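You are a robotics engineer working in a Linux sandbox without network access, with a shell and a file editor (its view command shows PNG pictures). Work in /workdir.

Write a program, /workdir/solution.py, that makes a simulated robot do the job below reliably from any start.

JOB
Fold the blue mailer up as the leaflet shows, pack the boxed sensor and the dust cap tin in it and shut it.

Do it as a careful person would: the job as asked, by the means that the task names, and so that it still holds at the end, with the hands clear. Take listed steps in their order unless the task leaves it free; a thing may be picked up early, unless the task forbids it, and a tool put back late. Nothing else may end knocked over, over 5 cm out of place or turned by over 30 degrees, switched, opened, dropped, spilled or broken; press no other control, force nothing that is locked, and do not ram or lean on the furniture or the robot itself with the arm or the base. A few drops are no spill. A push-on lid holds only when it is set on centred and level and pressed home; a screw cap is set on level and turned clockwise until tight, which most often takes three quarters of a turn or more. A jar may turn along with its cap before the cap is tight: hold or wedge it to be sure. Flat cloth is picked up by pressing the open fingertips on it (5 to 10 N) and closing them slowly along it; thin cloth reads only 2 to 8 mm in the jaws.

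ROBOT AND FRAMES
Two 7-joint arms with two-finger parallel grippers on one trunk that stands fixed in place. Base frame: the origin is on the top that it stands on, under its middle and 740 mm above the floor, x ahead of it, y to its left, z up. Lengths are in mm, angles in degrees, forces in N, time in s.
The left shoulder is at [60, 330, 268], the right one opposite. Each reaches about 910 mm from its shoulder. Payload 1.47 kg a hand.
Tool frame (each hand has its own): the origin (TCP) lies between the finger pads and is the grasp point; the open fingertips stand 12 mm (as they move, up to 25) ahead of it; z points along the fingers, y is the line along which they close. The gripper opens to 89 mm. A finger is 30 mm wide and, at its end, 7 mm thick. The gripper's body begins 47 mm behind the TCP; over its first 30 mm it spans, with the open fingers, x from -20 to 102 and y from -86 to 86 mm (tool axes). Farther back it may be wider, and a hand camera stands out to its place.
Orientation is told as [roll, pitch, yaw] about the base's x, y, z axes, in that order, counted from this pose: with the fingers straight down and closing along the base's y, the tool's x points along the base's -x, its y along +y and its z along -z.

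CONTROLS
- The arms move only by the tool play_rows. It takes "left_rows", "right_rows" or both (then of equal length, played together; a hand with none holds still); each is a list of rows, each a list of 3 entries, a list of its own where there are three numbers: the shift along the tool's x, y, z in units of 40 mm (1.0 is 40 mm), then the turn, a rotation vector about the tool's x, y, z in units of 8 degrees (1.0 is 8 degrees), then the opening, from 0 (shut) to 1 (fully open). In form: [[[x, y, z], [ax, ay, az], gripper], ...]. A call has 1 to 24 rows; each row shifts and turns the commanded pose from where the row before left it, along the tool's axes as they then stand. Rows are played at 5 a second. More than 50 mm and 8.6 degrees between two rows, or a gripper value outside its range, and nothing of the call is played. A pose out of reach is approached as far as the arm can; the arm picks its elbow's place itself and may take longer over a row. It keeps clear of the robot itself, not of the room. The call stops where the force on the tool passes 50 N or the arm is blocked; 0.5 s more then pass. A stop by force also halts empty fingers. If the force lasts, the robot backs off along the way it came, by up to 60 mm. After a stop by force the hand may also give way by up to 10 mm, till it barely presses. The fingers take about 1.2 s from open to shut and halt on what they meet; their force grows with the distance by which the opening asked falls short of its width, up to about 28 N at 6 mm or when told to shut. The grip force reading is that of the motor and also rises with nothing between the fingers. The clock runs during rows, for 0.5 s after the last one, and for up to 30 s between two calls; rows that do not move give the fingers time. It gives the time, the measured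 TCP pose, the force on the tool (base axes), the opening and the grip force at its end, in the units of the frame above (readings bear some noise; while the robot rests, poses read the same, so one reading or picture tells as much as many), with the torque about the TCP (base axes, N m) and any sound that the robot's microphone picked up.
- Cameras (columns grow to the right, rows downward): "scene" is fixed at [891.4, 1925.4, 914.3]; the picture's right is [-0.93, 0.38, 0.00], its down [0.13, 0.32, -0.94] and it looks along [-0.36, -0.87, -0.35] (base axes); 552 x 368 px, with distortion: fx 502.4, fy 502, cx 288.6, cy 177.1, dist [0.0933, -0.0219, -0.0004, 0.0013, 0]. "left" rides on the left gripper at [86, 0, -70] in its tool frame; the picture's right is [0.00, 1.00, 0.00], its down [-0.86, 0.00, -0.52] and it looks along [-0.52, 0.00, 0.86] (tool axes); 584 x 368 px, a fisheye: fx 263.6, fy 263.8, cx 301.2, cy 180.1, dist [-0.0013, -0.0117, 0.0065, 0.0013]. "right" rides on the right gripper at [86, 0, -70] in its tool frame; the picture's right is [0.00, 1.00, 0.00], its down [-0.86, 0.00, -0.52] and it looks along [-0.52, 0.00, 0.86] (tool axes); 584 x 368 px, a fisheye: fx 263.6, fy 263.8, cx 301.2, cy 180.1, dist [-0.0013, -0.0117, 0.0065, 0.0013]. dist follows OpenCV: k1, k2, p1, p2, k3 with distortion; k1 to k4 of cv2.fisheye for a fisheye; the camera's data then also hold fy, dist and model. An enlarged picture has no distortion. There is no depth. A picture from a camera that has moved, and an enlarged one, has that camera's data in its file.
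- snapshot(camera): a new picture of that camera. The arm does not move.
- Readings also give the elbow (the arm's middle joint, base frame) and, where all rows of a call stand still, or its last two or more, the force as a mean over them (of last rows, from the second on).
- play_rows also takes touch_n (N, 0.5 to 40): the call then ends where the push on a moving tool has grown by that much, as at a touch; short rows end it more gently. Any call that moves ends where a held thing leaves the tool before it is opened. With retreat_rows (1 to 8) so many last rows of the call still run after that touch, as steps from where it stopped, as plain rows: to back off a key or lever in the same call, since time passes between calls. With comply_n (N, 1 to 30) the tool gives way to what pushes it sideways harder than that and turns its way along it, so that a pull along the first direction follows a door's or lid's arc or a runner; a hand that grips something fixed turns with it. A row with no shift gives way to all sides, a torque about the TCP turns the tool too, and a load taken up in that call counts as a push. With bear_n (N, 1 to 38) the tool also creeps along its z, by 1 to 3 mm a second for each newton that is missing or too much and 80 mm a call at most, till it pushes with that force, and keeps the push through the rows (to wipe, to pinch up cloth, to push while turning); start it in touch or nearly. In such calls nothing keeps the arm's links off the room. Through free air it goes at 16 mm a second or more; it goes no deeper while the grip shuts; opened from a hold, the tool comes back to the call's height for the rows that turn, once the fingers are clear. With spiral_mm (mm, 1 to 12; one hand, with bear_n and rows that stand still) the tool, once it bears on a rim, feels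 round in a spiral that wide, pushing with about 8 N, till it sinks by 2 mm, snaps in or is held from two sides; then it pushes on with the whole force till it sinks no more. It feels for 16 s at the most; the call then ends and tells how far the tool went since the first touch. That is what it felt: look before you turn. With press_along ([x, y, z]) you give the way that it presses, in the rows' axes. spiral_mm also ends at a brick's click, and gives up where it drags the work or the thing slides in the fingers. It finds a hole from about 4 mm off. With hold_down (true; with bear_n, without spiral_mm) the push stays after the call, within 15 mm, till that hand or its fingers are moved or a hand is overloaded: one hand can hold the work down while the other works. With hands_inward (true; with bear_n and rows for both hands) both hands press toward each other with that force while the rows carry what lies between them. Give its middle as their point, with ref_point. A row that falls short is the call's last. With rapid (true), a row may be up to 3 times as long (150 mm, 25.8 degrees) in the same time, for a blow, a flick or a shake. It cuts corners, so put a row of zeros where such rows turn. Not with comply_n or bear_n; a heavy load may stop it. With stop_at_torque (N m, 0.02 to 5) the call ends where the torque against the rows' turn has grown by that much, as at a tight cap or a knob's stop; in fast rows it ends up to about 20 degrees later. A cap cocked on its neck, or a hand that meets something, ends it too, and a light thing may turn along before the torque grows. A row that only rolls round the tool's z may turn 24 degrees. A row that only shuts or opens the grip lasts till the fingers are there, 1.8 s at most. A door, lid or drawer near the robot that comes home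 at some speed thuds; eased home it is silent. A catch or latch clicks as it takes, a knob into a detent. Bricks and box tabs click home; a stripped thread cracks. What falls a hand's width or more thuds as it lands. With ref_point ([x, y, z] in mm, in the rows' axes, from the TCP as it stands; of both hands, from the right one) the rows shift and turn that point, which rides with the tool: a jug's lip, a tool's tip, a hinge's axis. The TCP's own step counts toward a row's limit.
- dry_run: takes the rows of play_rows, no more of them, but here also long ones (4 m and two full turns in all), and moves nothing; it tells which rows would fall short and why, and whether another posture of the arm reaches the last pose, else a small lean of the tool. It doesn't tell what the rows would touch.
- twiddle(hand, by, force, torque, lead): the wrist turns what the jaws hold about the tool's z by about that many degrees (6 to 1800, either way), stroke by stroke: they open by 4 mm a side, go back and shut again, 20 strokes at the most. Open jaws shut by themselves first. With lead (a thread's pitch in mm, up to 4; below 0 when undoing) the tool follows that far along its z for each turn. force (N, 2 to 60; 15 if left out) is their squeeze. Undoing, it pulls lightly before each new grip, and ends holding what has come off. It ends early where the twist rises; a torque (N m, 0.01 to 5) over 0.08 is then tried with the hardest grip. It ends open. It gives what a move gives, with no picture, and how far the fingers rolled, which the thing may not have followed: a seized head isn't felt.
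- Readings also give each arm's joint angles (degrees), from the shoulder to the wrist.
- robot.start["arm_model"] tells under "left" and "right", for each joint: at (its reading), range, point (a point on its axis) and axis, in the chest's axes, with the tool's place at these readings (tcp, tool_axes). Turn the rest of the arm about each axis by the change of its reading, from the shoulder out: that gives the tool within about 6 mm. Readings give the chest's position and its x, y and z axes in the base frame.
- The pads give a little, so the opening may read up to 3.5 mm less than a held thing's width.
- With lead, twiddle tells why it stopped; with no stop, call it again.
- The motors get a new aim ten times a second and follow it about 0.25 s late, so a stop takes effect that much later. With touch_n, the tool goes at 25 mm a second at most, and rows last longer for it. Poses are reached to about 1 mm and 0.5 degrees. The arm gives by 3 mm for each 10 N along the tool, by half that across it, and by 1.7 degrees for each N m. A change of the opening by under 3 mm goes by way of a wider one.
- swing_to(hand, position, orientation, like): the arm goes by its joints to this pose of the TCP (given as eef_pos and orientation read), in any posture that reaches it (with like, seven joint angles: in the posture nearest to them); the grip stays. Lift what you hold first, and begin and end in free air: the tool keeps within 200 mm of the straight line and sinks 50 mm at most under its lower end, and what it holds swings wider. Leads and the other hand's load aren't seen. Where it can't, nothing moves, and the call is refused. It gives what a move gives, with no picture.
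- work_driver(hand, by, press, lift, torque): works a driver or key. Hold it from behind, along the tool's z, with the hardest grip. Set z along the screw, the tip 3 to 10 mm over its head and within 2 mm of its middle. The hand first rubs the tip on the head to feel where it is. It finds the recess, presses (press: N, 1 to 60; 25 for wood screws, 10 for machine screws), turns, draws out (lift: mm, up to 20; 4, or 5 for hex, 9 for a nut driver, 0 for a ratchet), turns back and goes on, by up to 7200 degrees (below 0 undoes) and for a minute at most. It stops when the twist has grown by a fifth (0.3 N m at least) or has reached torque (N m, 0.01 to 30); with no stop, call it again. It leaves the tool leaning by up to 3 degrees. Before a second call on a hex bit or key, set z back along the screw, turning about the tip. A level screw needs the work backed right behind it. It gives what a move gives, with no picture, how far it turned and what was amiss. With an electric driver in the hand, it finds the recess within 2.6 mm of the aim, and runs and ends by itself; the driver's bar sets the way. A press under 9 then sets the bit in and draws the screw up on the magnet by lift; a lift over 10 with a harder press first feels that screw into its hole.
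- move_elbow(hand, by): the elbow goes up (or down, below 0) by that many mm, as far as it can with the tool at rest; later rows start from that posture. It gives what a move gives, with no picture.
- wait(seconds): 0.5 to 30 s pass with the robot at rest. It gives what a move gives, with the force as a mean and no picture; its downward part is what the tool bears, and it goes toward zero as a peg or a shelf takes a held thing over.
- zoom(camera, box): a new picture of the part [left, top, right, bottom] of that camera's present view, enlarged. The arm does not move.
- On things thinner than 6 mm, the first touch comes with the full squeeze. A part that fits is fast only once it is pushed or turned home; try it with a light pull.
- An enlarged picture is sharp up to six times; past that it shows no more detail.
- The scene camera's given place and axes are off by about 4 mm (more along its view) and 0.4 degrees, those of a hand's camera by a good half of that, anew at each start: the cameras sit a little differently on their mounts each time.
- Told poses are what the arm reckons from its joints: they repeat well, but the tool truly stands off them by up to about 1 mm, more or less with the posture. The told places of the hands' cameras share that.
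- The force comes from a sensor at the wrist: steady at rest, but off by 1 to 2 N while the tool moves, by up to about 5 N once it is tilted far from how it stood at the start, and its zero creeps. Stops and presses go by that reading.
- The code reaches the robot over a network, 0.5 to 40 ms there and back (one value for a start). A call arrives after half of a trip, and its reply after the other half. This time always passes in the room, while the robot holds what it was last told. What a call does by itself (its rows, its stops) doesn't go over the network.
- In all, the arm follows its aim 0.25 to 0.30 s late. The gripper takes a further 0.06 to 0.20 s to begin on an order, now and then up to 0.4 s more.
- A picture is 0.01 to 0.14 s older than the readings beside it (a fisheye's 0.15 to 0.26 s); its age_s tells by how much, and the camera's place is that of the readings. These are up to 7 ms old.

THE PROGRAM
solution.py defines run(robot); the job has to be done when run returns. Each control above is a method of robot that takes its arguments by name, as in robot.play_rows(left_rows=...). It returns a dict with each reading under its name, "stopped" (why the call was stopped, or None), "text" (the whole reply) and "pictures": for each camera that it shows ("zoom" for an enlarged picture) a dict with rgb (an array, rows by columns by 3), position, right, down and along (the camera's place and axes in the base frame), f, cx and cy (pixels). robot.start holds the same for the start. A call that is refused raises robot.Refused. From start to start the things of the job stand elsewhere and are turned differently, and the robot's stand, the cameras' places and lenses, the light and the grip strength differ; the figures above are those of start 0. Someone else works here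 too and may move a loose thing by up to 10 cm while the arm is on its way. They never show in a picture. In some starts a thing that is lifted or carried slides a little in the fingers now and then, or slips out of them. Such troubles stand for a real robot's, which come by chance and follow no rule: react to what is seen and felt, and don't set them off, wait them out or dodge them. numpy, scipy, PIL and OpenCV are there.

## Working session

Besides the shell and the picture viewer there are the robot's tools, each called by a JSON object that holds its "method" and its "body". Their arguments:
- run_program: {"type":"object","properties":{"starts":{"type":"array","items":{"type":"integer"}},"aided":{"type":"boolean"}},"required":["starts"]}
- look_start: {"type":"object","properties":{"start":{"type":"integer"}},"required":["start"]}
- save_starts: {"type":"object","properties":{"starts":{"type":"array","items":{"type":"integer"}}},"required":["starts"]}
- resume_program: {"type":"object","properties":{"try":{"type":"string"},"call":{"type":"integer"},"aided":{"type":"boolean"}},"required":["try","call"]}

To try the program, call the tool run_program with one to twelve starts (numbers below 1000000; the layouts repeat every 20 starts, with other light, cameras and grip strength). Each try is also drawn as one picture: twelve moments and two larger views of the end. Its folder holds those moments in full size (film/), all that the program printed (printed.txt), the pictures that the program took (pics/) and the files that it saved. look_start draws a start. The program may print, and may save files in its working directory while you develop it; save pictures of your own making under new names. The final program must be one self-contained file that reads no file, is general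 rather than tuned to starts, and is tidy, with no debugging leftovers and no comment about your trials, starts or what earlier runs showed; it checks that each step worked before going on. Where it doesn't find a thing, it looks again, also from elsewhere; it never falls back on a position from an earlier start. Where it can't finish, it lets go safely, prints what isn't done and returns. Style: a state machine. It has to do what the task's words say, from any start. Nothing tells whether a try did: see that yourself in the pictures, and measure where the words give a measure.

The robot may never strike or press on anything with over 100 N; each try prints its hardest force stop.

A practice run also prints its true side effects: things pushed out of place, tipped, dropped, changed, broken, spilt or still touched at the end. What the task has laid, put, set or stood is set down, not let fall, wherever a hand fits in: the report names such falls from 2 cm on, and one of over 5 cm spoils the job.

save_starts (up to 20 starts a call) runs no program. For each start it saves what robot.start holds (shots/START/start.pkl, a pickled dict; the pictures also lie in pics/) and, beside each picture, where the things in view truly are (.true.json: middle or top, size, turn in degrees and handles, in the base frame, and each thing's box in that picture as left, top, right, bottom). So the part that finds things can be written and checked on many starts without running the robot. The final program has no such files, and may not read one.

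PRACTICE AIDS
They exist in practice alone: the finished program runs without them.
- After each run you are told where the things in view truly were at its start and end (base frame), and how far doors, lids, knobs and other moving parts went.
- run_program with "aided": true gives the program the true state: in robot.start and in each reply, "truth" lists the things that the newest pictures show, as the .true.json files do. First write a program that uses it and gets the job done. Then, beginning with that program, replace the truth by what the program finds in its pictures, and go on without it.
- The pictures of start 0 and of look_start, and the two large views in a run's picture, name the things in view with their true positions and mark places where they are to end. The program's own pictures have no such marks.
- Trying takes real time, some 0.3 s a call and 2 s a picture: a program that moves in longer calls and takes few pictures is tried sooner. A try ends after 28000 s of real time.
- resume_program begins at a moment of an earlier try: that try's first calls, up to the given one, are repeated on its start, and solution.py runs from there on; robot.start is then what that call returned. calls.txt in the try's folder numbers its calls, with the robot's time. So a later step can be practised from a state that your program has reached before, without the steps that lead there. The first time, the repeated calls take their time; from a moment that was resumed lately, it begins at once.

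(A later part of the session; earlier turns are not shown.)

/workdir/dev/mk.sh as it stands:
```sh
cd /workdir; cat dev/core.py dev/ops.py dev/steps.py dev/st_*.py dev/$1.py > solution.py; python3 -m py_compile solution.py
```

```bash
cd /workdir; ls; wc -l src/*; cat src/mk.sh
```

```text
__pycache__
dev
log.txt
pics
runs
shots
solution.py
src
start0
  157 src/a_geom.py
  286 src/b_arm.py
  343 src/c_vision.py
  238 src/d_paths.py
  830 src/e_job.py
    6 src/mk.sh
   24 src/x1.py
  108 src/z_dev.py
 1992 total
#!/bin/bash
# usage: mk.sh [final | 'python settings']
cd /workdir/src
if [ "$1" = final ]; then cat a_geom.py b_arm.py c_vision.py d_paths.py e_job.py > ../solution.py
else (cat a_geom.py b_arm.py c_vision.py d_paths.py e_job.py; echo "VERBOSE=0; PEEK=(); FAKE=0; RESUME=None; STOP_AT=(); SPLIT=(); ${1:-pass}"; cat z_dev.py) > ../solution.py; fi
python3 -m py_compile ../solution.py
```

```bash
cd /workdir; cat src/a_geom.py src/b_arm.py
```

```text
"""Folds the blue mailer as its leaflet shows, packs the sensor and the tin, and shuts it.

Lengths are in mm and angles in degrees. The mailer's own frame has its origin under the middle
of the floor, y toward the lid and z up. A "place" is [x, y, yaw] in the base frame.
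"""
import re
from collections import Counter, namedtuple
from itertools import islice, product
from operator import itemgetter

import cv2
import numpy as np
from scipy.spatial.transform import Rotation


# ---------------------------------------------------------------- geometry

def vec(*values):
    return np.array(values, float)


def unit(v):
    return np.asarray(v, float) / np.linalg.norm(v)


def sin(angle):
    return np.sin(np.radians(angle))


def cos(angle):
    return np.cos(np.radians(angle))


def wrap(angle, period=360):
    return (angle + period / 2) % period - period / 2


def rot_x(angle):
    c, s = cos(angle), sin(angle)
    return np.array([[1, 0, 0], [0, c, -s], [0, s, c]])


def rot_y(angle):
    c, s = cos(angle), sin(angle)
    return np.array([[c, 0, s], [0, 1, 0], [-s, 0, c]])


def rot_z(angle):
    c, s = cos(angle), sin(angle)
    return np.array([[c, -s, 0], [s, c, 0], [0, 0, 1]])


def turn_matrix(rotvec):
    return Rotation.from_rotvec(rotvec, degrees=True).as_matrix()


def turn_vector(matrix):
    return Rotation.from_matrix(matrix).as_rotvec(degrees=True)


def heading(rot):
    return np.degrees(np.arctan2(rot[1, 0], rot[0, 0]))


def roll_pitch_yaw(rot):
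    yaw = heading(rot)
    rest = rot_z(-yaw) @ rot
    return np.r_[np.degrees([np.arctan2(-rest[1, 2], rest[1, 1]), np.arctan2(-rest[2, 0], rest[0, 0])]), yaw]


def distance_to_segment(points, a, b):
    along = b - a
    t = np.clip(((points - a) * along).sum(-1) / ((along * along).sum(-1) + 1e-9), 0, 1)
    return np.linalg.norm(points - a - t[..., None] * along, axis=-1)


def to_base(place, points):
    return np.asarray(points, float) @ rot_z(place[2]).T + vec(place[0], place[1], 0)


def to_local(place, points):
    return (np.asarray(points, float) - vec(place[0], place[1], 0)) @ rot_z(place[2])


first = itemgetter(0)
UP, FRONT, BACK = vec(0, 0, 1), vec(0, -1, 0), vec(0, 1, 0)
TOOL_ZERO = np.diag([-1.0, 1.0, -1.0])
FULL_GAP = 88.8
CAMERA_SEAT = vec(86, 0, -70)

# tip is the point midway between the ends of the fingers, rot the tool's axes, gap the opening.
Pose = namedtuple("Pose", "tip rot gap")


def finger_length(gap):
    """How far the fingertips stand ahead of the TCP at this opening."""
    return np.sqrt(55.0 ** 2 - (gap / 2 - 9.0) ** 2) - 29.7


def tcp_of(pose):
    return pose.tip - pose.rot[:, 2] * finger_length(pose.gap)


def tool_axes(fingers, camera):
    z = unit(fingers)
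    x = unit(camera - z * np.dot(camera, z))
    return np.column_stack([x, np.cross(z, x), z])


def upright(camera):
    return tool_axes(-UP, camera)


def shifted(pose, by):
    return pose._replace(tip=pose.tip + np.asarray(by, float))


def at_height(pose, z):
    return pose._replace(tip=vec(pose.tip[0], pose.tip[1], z))


def opened(pose, gap):
    return pose._replace(gap=gap)


def same_pose(a, b):
    return abs(a.tip - b.tip).max() < 1 and abs(a.rot - b.rot).max() < 0.01 and a.gap == b.gap


def swung(pose, rot, about):
    return Pose(about + rot @ (pose.tip - about), rot @ pose.rot, pose.gap)


def placed(place, path):
    """A path given in a thing's own frame, in the base frame."""
    return [Pose(to_base(place, p.tip), rot_z(place[2]) @ p.rot, p.gap) for p in path]


def subdivided(path, step, turn):
    """The poses after the first one, with others put in so that no step is longer than given."""
    poses = []
    for a, b in zip(path, path[1:]):
        spin = turn_vector(a.rot.T @ b.rot)
        size = max(np.linalg.norm(b.tip - a.tip) / step, np.linalg.norm(spin) / turn,
                   abs(b.gap - a.gap) / 12)
        count = max(1, int(np.ceil(size - 1e-6)))
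        for t in np.arange(1, count) / count:
            poses.append(Pose(a.tip + (b.tip - a.tip) * t, a.rot @ turn_matrix(spin * t),
                              a.gap + (b.gap - a.gap) * t))
        poses.append(b)
    return poses


class Trouble(Exception):
    """A step did not work."""


# ---------------------------------------------------------------- arms

# The trunk's post between the arms, as capsules: two ends and a radius.
POST = [(vec(0, 0, 0), vec(0, 0, 60), 47), (vec(-10, 0, 110), vec(-60, 0, 110), 55),
        (vec(-40, 0, 100), vec(-200, 0, 900), 20)]
WRIST = 247
LINK_RADII = vec(62, 62, 58, 52, 52, 55, 52, 50, 50, 50, 48, 52)
HAND_RADII = np.r_[LINK_RADII[-4:], 24, 22, 20, 20, 14, 14]


class Kinematics:
    """One arm's joints. Every method works on a stack of postures."""

    def __init__(self, start, side):
        model = start["arm_model"][side]
        chest, origin = np.array(start["chest axes"]).T, np.array(start["chest position"])
        self.zero, self.limits = np.array(model["at"]), np.array(model["range"])
        self.points = np.array(model["point"]) @ chest.T + origin
        self.axes = np.array([unit(chest @ axis) for axis in model["axis"]])
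        self.tcp = chest @ model["tcp"] + origin
        self.rot = chest @ Rotation.from_matrix(np.array(model["tool_axes"]).T).as_matrix()
        self.skews = np.array([np.cross(np.eye(3), axis) for axis in self.axes])
        self.foot = self.points[0] * vec(1, 1, 0)

    def forward(self, q):
        """The TCP, the tool's axes, and each joint's point and axis."""
        angle = (q - self.zero)[:, :, None, None]
        turns = np.eye(3) + sin(angle) * self.skews + (1 - cos(angle)) * (self.skews @ self.skews)
        rot, shift = np.tile(np.eye(3), (len(q), 1, 1)), np.zeros((len(q), 3))
        points, axes = np.empty((2, len(q), 7, 3))
        for i in range(7):
            points[:, i], axes[:, i] = rot @ self.points[i] + shift, rot @ self.axes[i]
            rot = rot @ turns[:, i]
            shift = points[:, i] - rot @ self.points[i]
        return rot @ self.tcp + shift, rot @ self.rot, points, axes

    def solve(self, pose, q, rounds):
        """The postures at this pose that lie nearest to q, and which of them reach it."""
        goal = tcp_of(pose)
        for _ in range(rounds):
            tcp, rot, points, axes = self.forward(q)
            spin = Rotation.from_matrix(pose.rot @ rot.transpose(0, 2, 1)).as_rotvec()
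            error = np.hstack([(goal - tcp) / 300, spin])
            size = np.linalg.norm(error, axis=1)
            if size.max() < 5e-4:
                break
            columns = np.concatenate([np.cross(axes, tcp[:, None] - points) / 300, axes], 2)
            damping = (1e-4 + 0.03 * np.minimum(size, 1))[:, None, None] * np.eye(6)
            push = np.linalg.solve(columns.transpose(0, 2, 1) @ columns + damping, error[..., None])
            step = np.degrees(columns @ push)[..., 0]
            step *= np.minimum(1, 30 / (abs(step).max(1, keepdims=True) + 1e-9))
            q = np.clip(q + step, *self.limits.T)
        return q, size < 5e-3

    def links(self, q):
        """The middles of balls with LINK_RADII that fill the arm, from its foot to the gripper."""
        tcp, rot, p, _ = self.forward(q)
        chain = [self.foot + UP * z + 0 * tcp for z in (50, 160, 268)]
        chain += [(p[:, 1] + p[:, 3]) / 2, p[:, 2], p[:, 3], (p[:, 3] + p[:, 4]) / 2, p[:, 4]]
        return np.stack(chain + [tcp - rot[:, :, 2] * d for d in (WRIST, 195, 145, 90)], 1)

    def room(self, q):
        """The least margin to the joints' ends, the robot itself, the table and things behind."""
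        joints = np.minimum(q - self.limits[:, 0], self.limits[:, 1] - q) * vec(1, 1, 1, 2, 1, 1, 1)
        balls = self.links(q)
        outer = balls[:, 7:]
        column = distance_to_segment(outer, self.foot, self.foot + UP * 288) - 95
        upper_arm = distance_to_segment(outer, balls[:, 2:3], balls[:, 4:5]) - 95
        post = [distance_to_segment(balls[:, 5:9], a, b) - r - 45 for a, b, r in POST]
        table = balls[:, 5:9, 2] - vec(70, 55, 45, 45)
        behind = np.maximum(balls[:, 4:7, 2] - 310, balls[:, 4:7, 0] + 80)
        return np.hstack([joints, column, upper_arm, table, behind] + post).min(1)


def hand_balls(pose):
    """The middles of balls with HAND_RADII that fill the wrist, camera, knuckles and fingers."""
    knuckle, pad, end = 33 + 0.38 * pose.gap, pose.gap / 2 + 3, finger_length(pose.gap) - 14
    local = [(0, 0, -d) for d in (WRIST, 195, 145, 90)]
    local += [(93, 0, -82), (-32, 0, -127), (0, knuckle, -52), (0, -knuckle, -52), (0, pad, end), (0, -pad, end)]
    return tcp_of(pose) + np.array(local) @ pose.rot.T


def gap_between(balls, radii, others, other_radii):
    distance = np.linalg.norm(balls[..., :, None, :] - others, axis=-1)
    return (distance - radii[:, None] - other_radii).min((-1, -2))


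def hands_gap(poses, other_poses):
    """The least room between a hand in any of the poses and one in any of the others."""
    balls = np.array([hand_balls(pose) for pose in poses])
    return min(gap_between(balls, HAND_RADII, hand_balls(pose), HAND_RADII).min() for pose in other_poses)


Plan = namedtuple("Plan", "score postures")


class Hand:
    """Moves one gripper along paths of poses, and plans postures that reach them."""

    def __init__(self, session, side):
        self.session, self.side = session, side
        self.sign = 1 if side == "left" else -1
        self.arm = Kinematics(session.reading, side)
        self.other = None
        self.gap = min(FULL_GAP, float(self.read("finger_gap")))
        self.mount_error = np.zeros(6)
        self.take_readings()

    def read(self, name):
        return np.array(self.session.reading[f"{self.side}_{name}"], float)

    @property
    def measured(self):
        rot = Rotation.from_euler("xyz", self.read("orientation"), degrees=True).as_matrix() @ TOOL_ZERO
        gap = min(FULL_GAP, float(self.read("finger_gap")))
        return Pose(self.read("eef_pos") + rot[:, 2] * finger_length(gap), rot, gap)

    @property
    def pose(self):
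        """The pose that the hand was last told."""
        return Pose(self.tcp + self.rot[:, 2] * finger_length(self.gap), self.rot, self.gap)

    @property
    def posture(self):
        return self.read("joint angles")[None]

    def take_readings(self):
        """Takes the measured pose for the commanded one; true while nothing pushes the hand."""
        self.tcp, self.rot = self.read("eef_pos"), self.measured.rot

    def play(self, rows, **options):
        reply = self.session.call("play_rows", **{f"{self.side}_rows": rows}, **options)
        if reply["stopped"] or "bear_n" in options or "out of reach" in reply["text"]:
            self.take_readings()
        return reply

    def row_to(self, pose, last_gap):
        # A very small change of the opening goes by way of a wider one, so it is put off.
        if pose.gap == last_gap or min(abs(pose.gap - self.gap), abs(pose.gap - last_gap)) >= 4:
            self.gap = pose.gap
        tcp = tcp_of(opened(pose, self.gap))
        row = [(self.rot.T @ (tcp - self.tcp) / 40).tolist(),
               (turn_vector(self.rot.T @ pose.rot) / 8).tolist(), float(self.gap / FULL_GAP)]
        self.tcp, self.rot = tcp, pose.rot
        return row

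    def move(self, path, step=35, turn=7, rest=0, **options):
        """Goes along the path, then rests for some rows. True if it ended at a touch."""
        path = list(path)
        while len(path) > 1 and same_pose(path[0], self.pose):
            path.pop(0)
        poses = subdivided([self.pose] + path, step, turn) + path[-1:] * rest
        for _ in range(len(poses) // 24 + 7):
            poses[:1] = subdivided([self.pose, poses[0]], step + 1, turn + 0.1)
            why = self.play([self.row_to(pose, path[-1].gap) for pose in poses[:24]], **options)["stopped"]
            if why and "held thing left" not in why:
                if "touch_n" in options:
                    return True
                raise Trouble(f"the {self.side} hand was stopped: {why}")
            row = re.search(r"row (\d+)", why or "row 25")
            del poses[:int(row.group(1)) - 1 if row else 0]
            if not poses:
                return False
        raise Trouble(f"the {self.side} hand keeps being stopped")

    def grip(self, gap, rest=2):
        self.move([opened(self.pose, gap)], rest=rest)

    def press_down(self, force, rows=7, **options):
        still = [[0, 0, 0], [0, 0, 0], float(self.gap / FULL_GAP)]
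        self.play([still] * rows, bear_n=force, press_along=(self.rot.T @ -UP).tolist(), **options)

    def bear(self, force):
        """Sinks from just above its work until it pushes with the force, and stays like that."""
        idle = self.read("force")[2]
        for _ in range(7):
            missing = force - (self.read("force")[2] - idle)
            if missing < 2:
                return
            self.move([shifted(self.pose, -UP * missing / 4)], step=3, rest=2)
        raise Trouble(f"the {self.side} hand finds nothing to bear on")

    def plan(self, path, beside=None):
        """The best way to follow the path, with the other arm in the postures `beside` if given."""
        wrist = tcp_of(path[0]) - path[0].rot[:, 2] * WRIST - self.arm.foot
        heading = np.degrees(np.arctan2(wrist[1], wrist[0])) * self.arm.axes[0, 2]
        seeds = [(heading - 0.7 * elbow, -20, elbow, 140, 0, 60, roll)
                 for elbow in (-60, -30, 0, 30, 60) for roll in (-120, 0, 120)]
        q, reached = self.arm.solve(path[0], np.array(seeds, float), 30)
        return self.follow(path, q[reached], beside)

    def follow(self, path, q, beside):
        """Follows the path from each of the postures q, and gives the one with the most room."""
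        steps = path[:1] + subdivided([opened(pose, 40) for pose in path], 70, 14)
        score = np.full(len(q), min(25, *map(self.hand_room, path + steps)), float)
        trail = np.empty((len(q), 0, 7))
        others = None if beside is None else self.other.arm.links(beside).reshape(-1, 3)
        for pose in steps:
            if not len(q):
                break
            after, reached = self.arm.solve(pose, q, 10)
            score = np.minimum(score, self.arm.room(after))
            if others is not None:
                score = np.minimum(score, gap_between(self.arm.links(after)[:, :-2], LINK_RADII[:-2],
                                                      others, np.tile(LINK_RADII, len(beside))) - 25)
            keep = reached & (abs(after - q).max(1) < 50) & (score > -10)
            trail = np.concatenate([trail, after[:, None]], 1)[keep]
            q, score = after[keep], score[keep]
        if not len(q):
            return Plan(-99, None)
        score -= 0.05 * abs(trail[:, 0, 2]) + 0.4 * np.maximum(abs(trail[..., 2:5:2]).max(1) - (60, 90), 0).sum(1)
        best = np.argmax(score - 0.01 * abs(trail[:, 0] - self.posture).max(1))
        return Plan(score[best], trail[best])

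    def hand_room(self, pose):
        """The hand's margin to the post, the arms' columns and the other shoulder."""
        columns = [(hand.arm.foot, hand.arm.foot + UP * 288, 60) for hand in (self, self.other)]
        balls = hand_balls(pose)
        shoulder = np.linalg.norm(balls[:4] - self.other.arm.foot - UP * 268, axis=1).min()
        trunk = min((distance_to_segment(balls[3:], a, b) - r - HAND_RADII[3:]).min() for a, b, r in POST + columns)
        return min((shoulder - 198) / 2, trunk + 8)

    def swing(self, pose, posture):
        """Goes by the joints. False if the robot finds no way."""
        try:
            reply = self.session.call("swing_to", hand=self.side, like=posture.tolist(),
                                      position=tcp_of(opened(pose, self.gap)).tolist(),
                                      orientation=roll_pitch_yaw(pose.rot @ TOOL_ZERO).tolist())
        except self.session.robot.Refused:
            return False
        self.take_readings()
        if reply["stopped"]:
            raise Trouble(f"the {self.side} hand was stopped: {reply['stopped']}")
        return True

    def travel(self, path, height):
        """Goes over `height` to the start of the path, in a posture that reaches all of it."""
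        above = opened(at_height(path[0], max(height, path[0].tip[2])), self.gap)
        work, beside = [above] + list(path), self.other.posture
        plan = self.plan(work, beside)
        if plan.postures is None:
            raise Trouble(f"the {self.side} hand cannot reach its work")
        self.take_readings()
        if self.pose.tip[2] < height - 5:
            self.move([at_height(self.pose, height)], step=48)
        enough = min(plan.score, 18) - 3
        straight = [self.pose] + subdivided([self.pose, above], 50, 20)
        if (self.follow([self.pose] + work, self.posture, beside).score < enough
                or min(map(self.hand_room, straight)) < 15
                or hands_gap(straight, [self.other.pose]) < 10):
            if not self.swing(above, plan.postures[0]):
                self.move(self.joint_way(above, plan.postures[0]), step=48, turn=8.4)
                if self.follow(work, self.posture, beside).score < enough:
                    self.swing(above, plan.postures[0])
        self.move([above, path[0]], step=48, turn=8.4)
        if np.linalg.norm(self.measured.tip - path[0].tip) > 15:
            raise Trouble(f"the {self.side} hand did not get to its work")

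    def joint_way(self, goal, posture):
        """Poses that lead to the goal as the joints would, but without sinking on the way."""
        change = posture - self.posture
        share = np.linspace(0, 1, int(abs(change).max() / 20) + 3)[1:-1]
        tcps, rots, _, _ = self.arm.forward(self.posture + change * share[:, None])
        tips = tcps + rots[:, :, 2] * finger_length(self.gap)
        tips[:, 2] = np.maximum(tips[:, 2], np.interp(share, [0, 1], [self.pose.tip[2], goal.tip[2]]))
        return [Pose(tip, rot, self.gap) for tip, rot in zip(tips, rots)] + [goal]


class Session:
    """The robot, its newest readings and the clicks that it has heard."""

    def __init__(self, robot):
        self.robot, self.reading, self.clicks = robot, robot.start, 0

    def call(self, control, **arguments):
        reply = getattr(self.robot, control)(**arguments)
        if "left_eef_pos" in reply:
            self.reading = reply
        heard = re.search(r"heard:(.*)", reply.get("text", ""))
        self.clicks += heard.group(1).count("click") if heard else 0
        return reply

    def wait(self, seconds):
        self.call("wait", seconds=seconds)
```

```bash
cd /workdir; cat src/c_vision.py
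```

```text
# ---------------------------------------------------------------- the things

CARD = 3.0
WALL = 60.7          # height of the front and back walls
HALF_DEPTH = 53.6    # from the middle of the floor to their creases
HALF_WIDTH = 88.3    # from the middle of the floor to the side walls' creases
LID_DEPTH = 103.7

# A panel hangs on its parent by a crease through `point` and folds up about `axis`.
Panel = namedtuple("Panel", "parent point axis outline")


def cutting_pattern():
    """The blank's panels by name; a name that ends in + or - lies on that side of x."""
    def both_sides(half):
        return half + [(-x, y) for x, y in reversed(half)]

    def mirrored(outline, sx, sy=1):
        return [(sx * x, sy * y) for x, y in outline]

    def strip(x0, y0, x1, y1):
        return [(x0, -y0), (x1, -y1), (x1, y1), (x0, y0)]

    rim = HALF_DEPTH + WALL
    ridge = rim + LID_DEPTH
    notch = [(11 * cos(a), 10 * sin(a) - rim) for a in (0, 35, 70)]
    corner = [(49.7 + 22 * cos(a), 249.2 + 22 * sin(a)) for a in (0, 22, 45, 68, 90)]
    ear = [(85, 56.5), (130, 56.5), (133.6, 60), (133.6, 96.2), (109, 110.6), (85, 112)]
    wing = [(77, 116), (95, 121.5), (110.6, 136.4), (123, 152.6), (128, 160), (128, 192), (77, 210)]
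    panels = {
        "floor": Panel(None, None, None, strip(-HALF_WIDTH, HALF_DEPTH, HALF_WIDTH, HALF_DEPTH)),
        "front": Panel("floor", -HALF_DEPTH, "-x", both_sides([(85, -HALF_DEPTH), (85, -rim)] + notch)),
        "back": Panel("floor", HALF_DEPTH, "+x", both_sides([(85, HALF_DEPTH), (85, rim)])),
        "lid": Panel("back", rim, "+x", both_sides([(76, rim), (76, ridge)])),
        "tuck": Panel("lid", ridge, "+x", both_sides([(71.7, ridge)] + corner))}
    for s, sign, axis in ((1, "+", "-y"), (-1, "-", "+y")):
        for name, parent, x, outline in (
                ("front ear", "front", 85, mirrored(ear, 1, -1)),
                ("back ear", "back", 85, ear),
                ("outer", "floor", HALF_WIDTH, strip(HALF_WIDTH, 54.8, 149.4, 54.8)),
                ("top", "outer" + sign, 149.4, strip(149.4, 50.5, 156.2, 50.5)),
                ("inner", "top" + sign, 156.2, strip(156.2, 50.5, 214.6, 47.5)),
                ("wing", "lid", 77, wing)):
            panels[name + sign] = Panel(parent, s * x, axis, mirrored(outline, s))
    return panels


PANELS = cutting_pattern()
CREASES = list(PANELS)[1:]


def outline_samples():
    """Points along all outlines, with their directions and the numbers of their panels."""
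    points, directions, owners = [], [], []
    for number, panel in enumerate(PANELS.values()):
        corners = np.array([(x, y, CARD / 2) for x, y in panel.outline])
        if np.cross(corners, np.roll(corners, -1, 0))[:, 2].sum() < 0:
            corners = corners[::-1]
        for a, b in zip(corners, np.roll(corners, -1, 0)):
            count = int(np.linalg.norm(b - a) / 7) + 1
            points += [a + (b - a) * t for t in np.r_[0, (np.arange(count) + 0.5) / count]]
            directions += [0 * a] + [unit(b - a)] * count
            owners += [number] * (count + 1)
    return np.array(points), np.array(directions), np.array(owners)


OUTLINE, OUTLINE_WAY, OUTLINE_PANEL = outline_samples()


def panel_frames(shape):
    """Each panel's turn and shift; shape is the mailer's place followed by its crease angles."""
    frames = {"floor": (rot_z(shape[2]), vec(shape[0], shape[1], 0))}
    for name, angle in zip(CREASES, shape[3:]):
        parent, point, axis, _ = PANELS[name]
        angle = angle if axis[0] == "+" else -angle
        fold, hinge = ((rot_x(angle), vec(0, point, CARD / 2)) if axis[1] == "x"
                       else (rot_y(angle), vec(point, 0, CARD / 2)))
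        rot, shift = frames[parent]
        frames[name] = rot @ fold, shift + rot @ (hinge - fold @ hinge)
    return [np.array(part) for part in zip(*frames.values())]


def on_panels(shape, points, owners):
    rots, shifts = panel_frames(shape)
    return np.einsum("nij,nj->ni", rots[owners], points) + shifts[owners]


class Mailer:
    """What is known of the mailer: its place and crease angles, and how unsure each angle is."""

    def __init__(self, place):
        self.shape = np.r_[place, np.zeros(len(CREASES))]
        self.slack = np.zeros(len(CREASES))

    @property
    def place(self):
        return self.shape[:3].copy()

    def __getitem__(self, crease):
        return self.shape[3 + CREASES.index(crease)]

    def expect(self, crease, angle, slack):
        self.shape[3 + CREASES.index(crease)], self.slack[CREASES.index(crease)] = angle, slack

    def expect_all(self, guess):
        for crease, (angle, slack) in guess.items():
            self.expect(crease, angle, slack)

    def outline(self):
        return on_panels(self.shape, OUTLINE, OUTLINE_PANEL)

    def path(self, poses):
        return placed(self.place, poses)


Item = namedtuple("Item", "name width height outline")
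SENSOR = Item("boxed sensor", 52, 20, [(-40, -26), (40, -26), (40, 26), (-40, 26)])
TIN = Item("dust cap tin", 50, 17, [(25 * cos(a), 25 * sin(a)) for a in range(0, 360, 15)])
SENSOR_BAND = [(-40, 11), (40, 11), (40, 26), (-40, 26)]
SENSOR_LABEL = [(-40, -26), (40, -26), (40, 11), (-40, 11)]


# ---------------------------------------------------------------- seeing

def ramp(value, zero, one):
    return np.clip((value - zero) / (one - zero), 0, 1)


class View:
    """A hand camera's picture, as maps of how much each pixel looks like each material."""

    def __init__(self, hand, picture):
        self.hand, self.picture, self.tool = hand, picture, hand.measured.rot
        self.axes = np.column_stack([picture[key] for key in ("right", "down", "along")])
        red, green, blue = cv2.split(cv2.GaussianBlur(picture["rgb"].astype("f"), (0, 0), 0.7) + 6)
        g, b = green / red, blue / red
        lit = ramp(red, 50, 70)
        card = ramp(b, 1.3, 1.6) * ramp(g, 1.12, 1.27)
        warm = ramp(b, 0.8, 0.68) * lit
        tin = ramp(g, 0.64, 0.5) * lit
        band = ramp(g, 0.7, 0.6) * ramp(blue / green, 0.8, 0.68) * lit
        white = ramp(b, 0.62, 0.82) * ramp(b, 1.5, 1.2) * lit
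        self.blueness = blue - red
        self.maps = {"card": card - warm, "tin": tin, "band": band, "white": white,
                     "carton": np.minimum(white + band, 1),
                     "yellow": (warm > 0.5) * (green - blue) / np.maximum(red - blue, 1)}

    def eye(self):
        return self.picture["position"] + self.tool @ self.hand.mount_error[:3]

    def project(self, points):
        """Pixel places of base-frame points."""
        axes = turn_matrix(self.tool @ self.hand.mount_error[3:]) @ self.axes
        x, y, z = np.moveaxis((points - self.eye()) @ axes, -1, 0)
        radius = np.hypot(x, y) + 1e-9
        angle = np.minimum(np.arctan2(radius, z), 1.5)
        scale = angle * np.polyval([*self.picture["dist"][::-1], 1], angle ** 2) / radius
        return np.stack([self.picture["f"] * x * scale + self.picture["cx"],
                         self.picture["fy"] * y * scale + self.picture["cy"]], -1)

    def cover(self, polygons):
        mask = np.zeros(self.blueness.shape, np.uint8)
        for polygon in polygons:
            cv2.fillPoly(mask, [np.round(polygon * 16).astype(np.int32)], 1, shift=4)
        return mask

    def total(self, material, mask):
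        return cv2.mean(self.maps[material], mask)[0] * cv2.countNonZero(mask)

    def silhouette(self, shape):
        faces = [self.project(on_panels(shape, OUTLINE + UP * z, OUTLINE_PANEL))
                 for z in (-CARD / 2, CARD / 2)]
        return self.cover(face[OUTLINE_PANEL == n] for face in faces for n in range(len(PANELS)))


def read_pixels(image, pixels):
    return cv2.remap(image, pixels.astype("f"), None, cv2.INTER_LINEAR)


class TableMap:
    """A grid over the table, on which the views are laid and shapes are sought."""

    CELL, CORNER, SIZE = 4.0, vec(-200, -660), (220, 350)

    def __init__(self, views):
        self.views = views
        self.cells = np.stack(np.meshgrid(*map(np.arange, self.SIZE)), -1) * self.CELL + self.CORNER

    def layers(self, material, z):
        points = np.dstack([self.cells, np.full(self.cells.shape[:2], z)])
        return np.array([read_pixels(v.maps[material], v.project(points)) for v in self.views])

    def bare(self):
        """The cells where some view shows the table's wood, which is yellower than the floor's."""
        near = (abs(self.cells - vec(200, 0)) < vec(100, 400)).all(-1)
        bare = np.zeros(near.shape, bool)
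        for layer in self.layers("yellow", 0):
            wood = layer[near & (layer > 0.2)]
            if len(wood) > 100:
                bare |= cv2.medianBlur(layer, 5) > np.median(wood) - 0.08
        return bare

    def overlap(self, layer, outlines, yaw):
        """For a shape laid with its origin on each cell, the mean of the layer under it."""
        corners = [np.array(o) @ rot_z(yaw)[:2, :2].T / self.CELL for o in outlines]
        reach = int(max(abs(c).max() for c in corners)) + 1
        stencil = np.zeros((2 * reach + 1,) * 2, "f")
        for c in corners:
            cv2.fillPoly(stencil, [np.round((c + reach) * 16).astype(np.int32)], 1, shift=4)
        return cv2.filter2D(layer, -1, stencil / stencil.sum(), borderType=cv2.BORDER_CONSTANT)

    def peak(self, score_at, yaws):
        scores = np.array([score_at(yaw) for yaw in yaws])
        k, row, column = np.unravel_index(scores.argmax(), scores.shape)
        return np.r_[self.cells[row, column], yaws[k]], scores.max()

    def seek_blank(self):
        card = self.layers("card", CARD).mean(0)
        outlines = [panel.outline for panel in PANELS.values()]
        return self.peak(lambda yaw: self.overlap(card, outlines, yaw), range(0, 360, 6))

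    def seek_item(self, item):
        if item is TIN:
            red = self.layers("tin", TIN.height).max(0)
            around = np.array(TIN.outline) * 2.2
            return self.peak(lambda yaw: self.overlap(red, [TIN.outline], yaw)
                             - 0.5 * self.overlap(red, [around], yaw), [0])
        pairs = list(zip(self.layers("band", SENSOR.height), self.layers("white", SENSOR.height)))
        return self.peak(lambda yaw: np.max([np.sqrt(abs(self.overlap(band, [SENSOR_BAND], yaw)
                                                         * self.overlap(white, [SENSOR_LABEL], yaw)))
                                             for band, white in pairs], 0), range(0, 360, 10))


def climb(score, start, steps, halvings):
    """Pattern search for the greatest score."""
    point, best = np.array(start, float), score(start)
    for scale in 0.5 ** np.arange(halvings + 1):
        for _ in range(6):
            before = best
            for step in np.diag(steps * scale)[steps > 0]:
                for trial in (point + step, point - step):
                    value = score(trial)
                    if value > best:
                        point, best = trial, value
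                        break
            if best == before:
                break
    return point, best


def fit_item(view, item, guess, foot=0.0):
    """The item's place, and the share of its outline that has its colour."""
    def solid(place, outline, heights):
        points = to_base(place, [(x, y, foot + z) for x, y in outline for z in heights])
        return view.cover([cv2.convexHull(view.project(points).astype("f"))[:, 0]])

    def parts(place):
        body = solid(place, item.outline, (0, item.height))
        if item is TIN:
            return [("tin", body)]
        return [("carton", body), ("band", solid(place, SENSOR_BAND, (item.height,)))]

    def score(place):
        return sum(view.total(kind, mask) - 0.45 * cv2.countNonZero(mask) for kind, mask in parts(place))

    place, _ = climb(score, guess, vec(6, 6, 0 if item is TIN else 8), 4)
    return place, min(cv2.mean(view.maps[kind], mask)[0] for kind, mask in parts(place))


def silhouette_edges(view, shape, reach):
    """Outline points on the silhouette, and where the picture has the card's edge near them."""
    rots = panel_frames(shape)[0][OUTLINE_PANEL]
    sight = np.einsum("nji,nj->ni", rots, view.eye() - on_panels(shape, OUTLINE, OUTLINE_PANEL))
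    cut_seen = np.sign((np.cross(OUTLINE_WAY, UP) * sight).sum(1))
    local = OUTLINE - UP * (cut_seen * np.sign(sight[:, 2]) * CARD / 2)[:, None]
    pixels = view.project(on_panels(shape, local, OUTLINE_PANEL))
    way = view.project(on_panels(shape, local + OUTLINE_WAY, OUTLINE_PANEL)) - pixels
    normals = way[:, ::-1] * vec(1, -1) / (np.linalg.norm(way, axis=1, keepdims=True) + 1e-9)

    def across(image, offsets):
        return read_pixels(image, pixels[:, None] + normals[:, None] * offsets[:, None])

    covered = across(view.silhouette(shape).astype("f"), vec(-4, -2, 2.5, 5))
    outward = covered[:, :2].mean(1) - covered[:, 2:].mean(1)
    normals *= np.sign(outward)[:, None]
    offsets = np.arange(-reach - 3, reach + 3.1, 0.5)
    blueness, card = across(view.blueness, offsets), across(view.maps["card"], offsets)
    fall = blueness[:, :-4] - blueness[:, 4:]
    valid = (card[:, :-12] > 0.6) & (card[:, 12:] < -0.4)
    best = np.argmax(fall[:, 4:-4] * valid * (1 - 0.3 * abs(offsets[6:-6]) / reach), 1)
    window = best[:, None] + np.arange(9)
    weights = np.maximum(np.take_along_axis(fall, window, 1), 0) ** 2 + 1e-6
    found = (weights * offsets[2:-2][window]).sum(1) / weights.sum(1)
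    in_sight = (abs(outward) > 0.8) & ((abs(card) > 0.4).mean(1) > 0.7)
    keep = in_sight & valid.any(1)
    edges = pixels + normals * found[:, None]
    return local[keep], OUTLINE_PANEL[keep], edges[keep], normals[keep], in_sight.sum()


Fit = namedtuple("Fit", "shape doubt agreement overlap")


def fit_mailer(views, shape, spread, hands=()):
    """Fits the shape to the views' edges, and with it the camera mounts of the given hands.

    spread is how unsure each entry of the shape was. The result tells how unsure they are now,
    which share of the silhouette in sight lies on an edge, and how much card it covers.
    """
    prior = np.r_[shape, np.zeros(6 * len(hands))]
    spread = np.r_[spread, [2.3, 2.3, 2.3, 0.25, 0.25, 0.25] * len(hands)]
    free, count = np.flatnonzero(spread), len(shape)

    def overlap(trial):
        unlikely = ((trial - shape)[spread[:count] > 0] / spread[:count][spread[:count] > 0]) ** 2
        return sum(v.total("card", v.silhouette(trial)) for v in views) - 10 * unlikely.sum()

    def misses(values):
        for i, hand in enumerate(hands):
            hand.mount_error = values[count + 6 * i:count + 6 * i + 6]
        return np.concatenate([((view.project(on_panels(values[:count], local, owners)) - edges)
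                                * normals).sum(1)
                               for view, (local, owners, edges, normals, _) in zip(views, matches)])

    values = prior.copy()
    values[:3], _ = climb(lambda place: overlap(np.r_[place, shape[3:]]), shape[:3], spread[:3], 2)
    values[:count], _ = climb(overlap, values[:count], np.minimum(spread[:count], 6), 1)
    for reach in (8, 6, 4, 3, 3, 2):
        matches = [silhouette_edges(view, values[:count], reach) for view in views]
        for _ in range(2):
            nudged = np.array([misses(values + 0.01 * step) for step in np.eye(len(values))[free]])
            miss = misses(values)
            slope = (nudged - miss) / 0.01
            weights = 0.5 / (1 + (miss / (0.3 * reach)) ** 2) ** 2
            covariance = np.linalg.inv((slope * weights) @ slope.T + np.diag(spread[free] ** -2))
            values[free] -= covariance @ (slope @ (weights * miss)
                                          + (values - prior)[free] / spread[free] ** 2)
    doubt = np.zeros(len(values))
    doubt[free] = np.sqrt(np.diag(covariance))
    in_sight = sum(match[-1] for match in matches)
    return Fit(values[:count], doubt[:count], (abs(misses(values)) < 1.3).sum() / (in_sight + 5),
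               sum(view.total("card", view.silhouette(values[:count])) for view in views))
```

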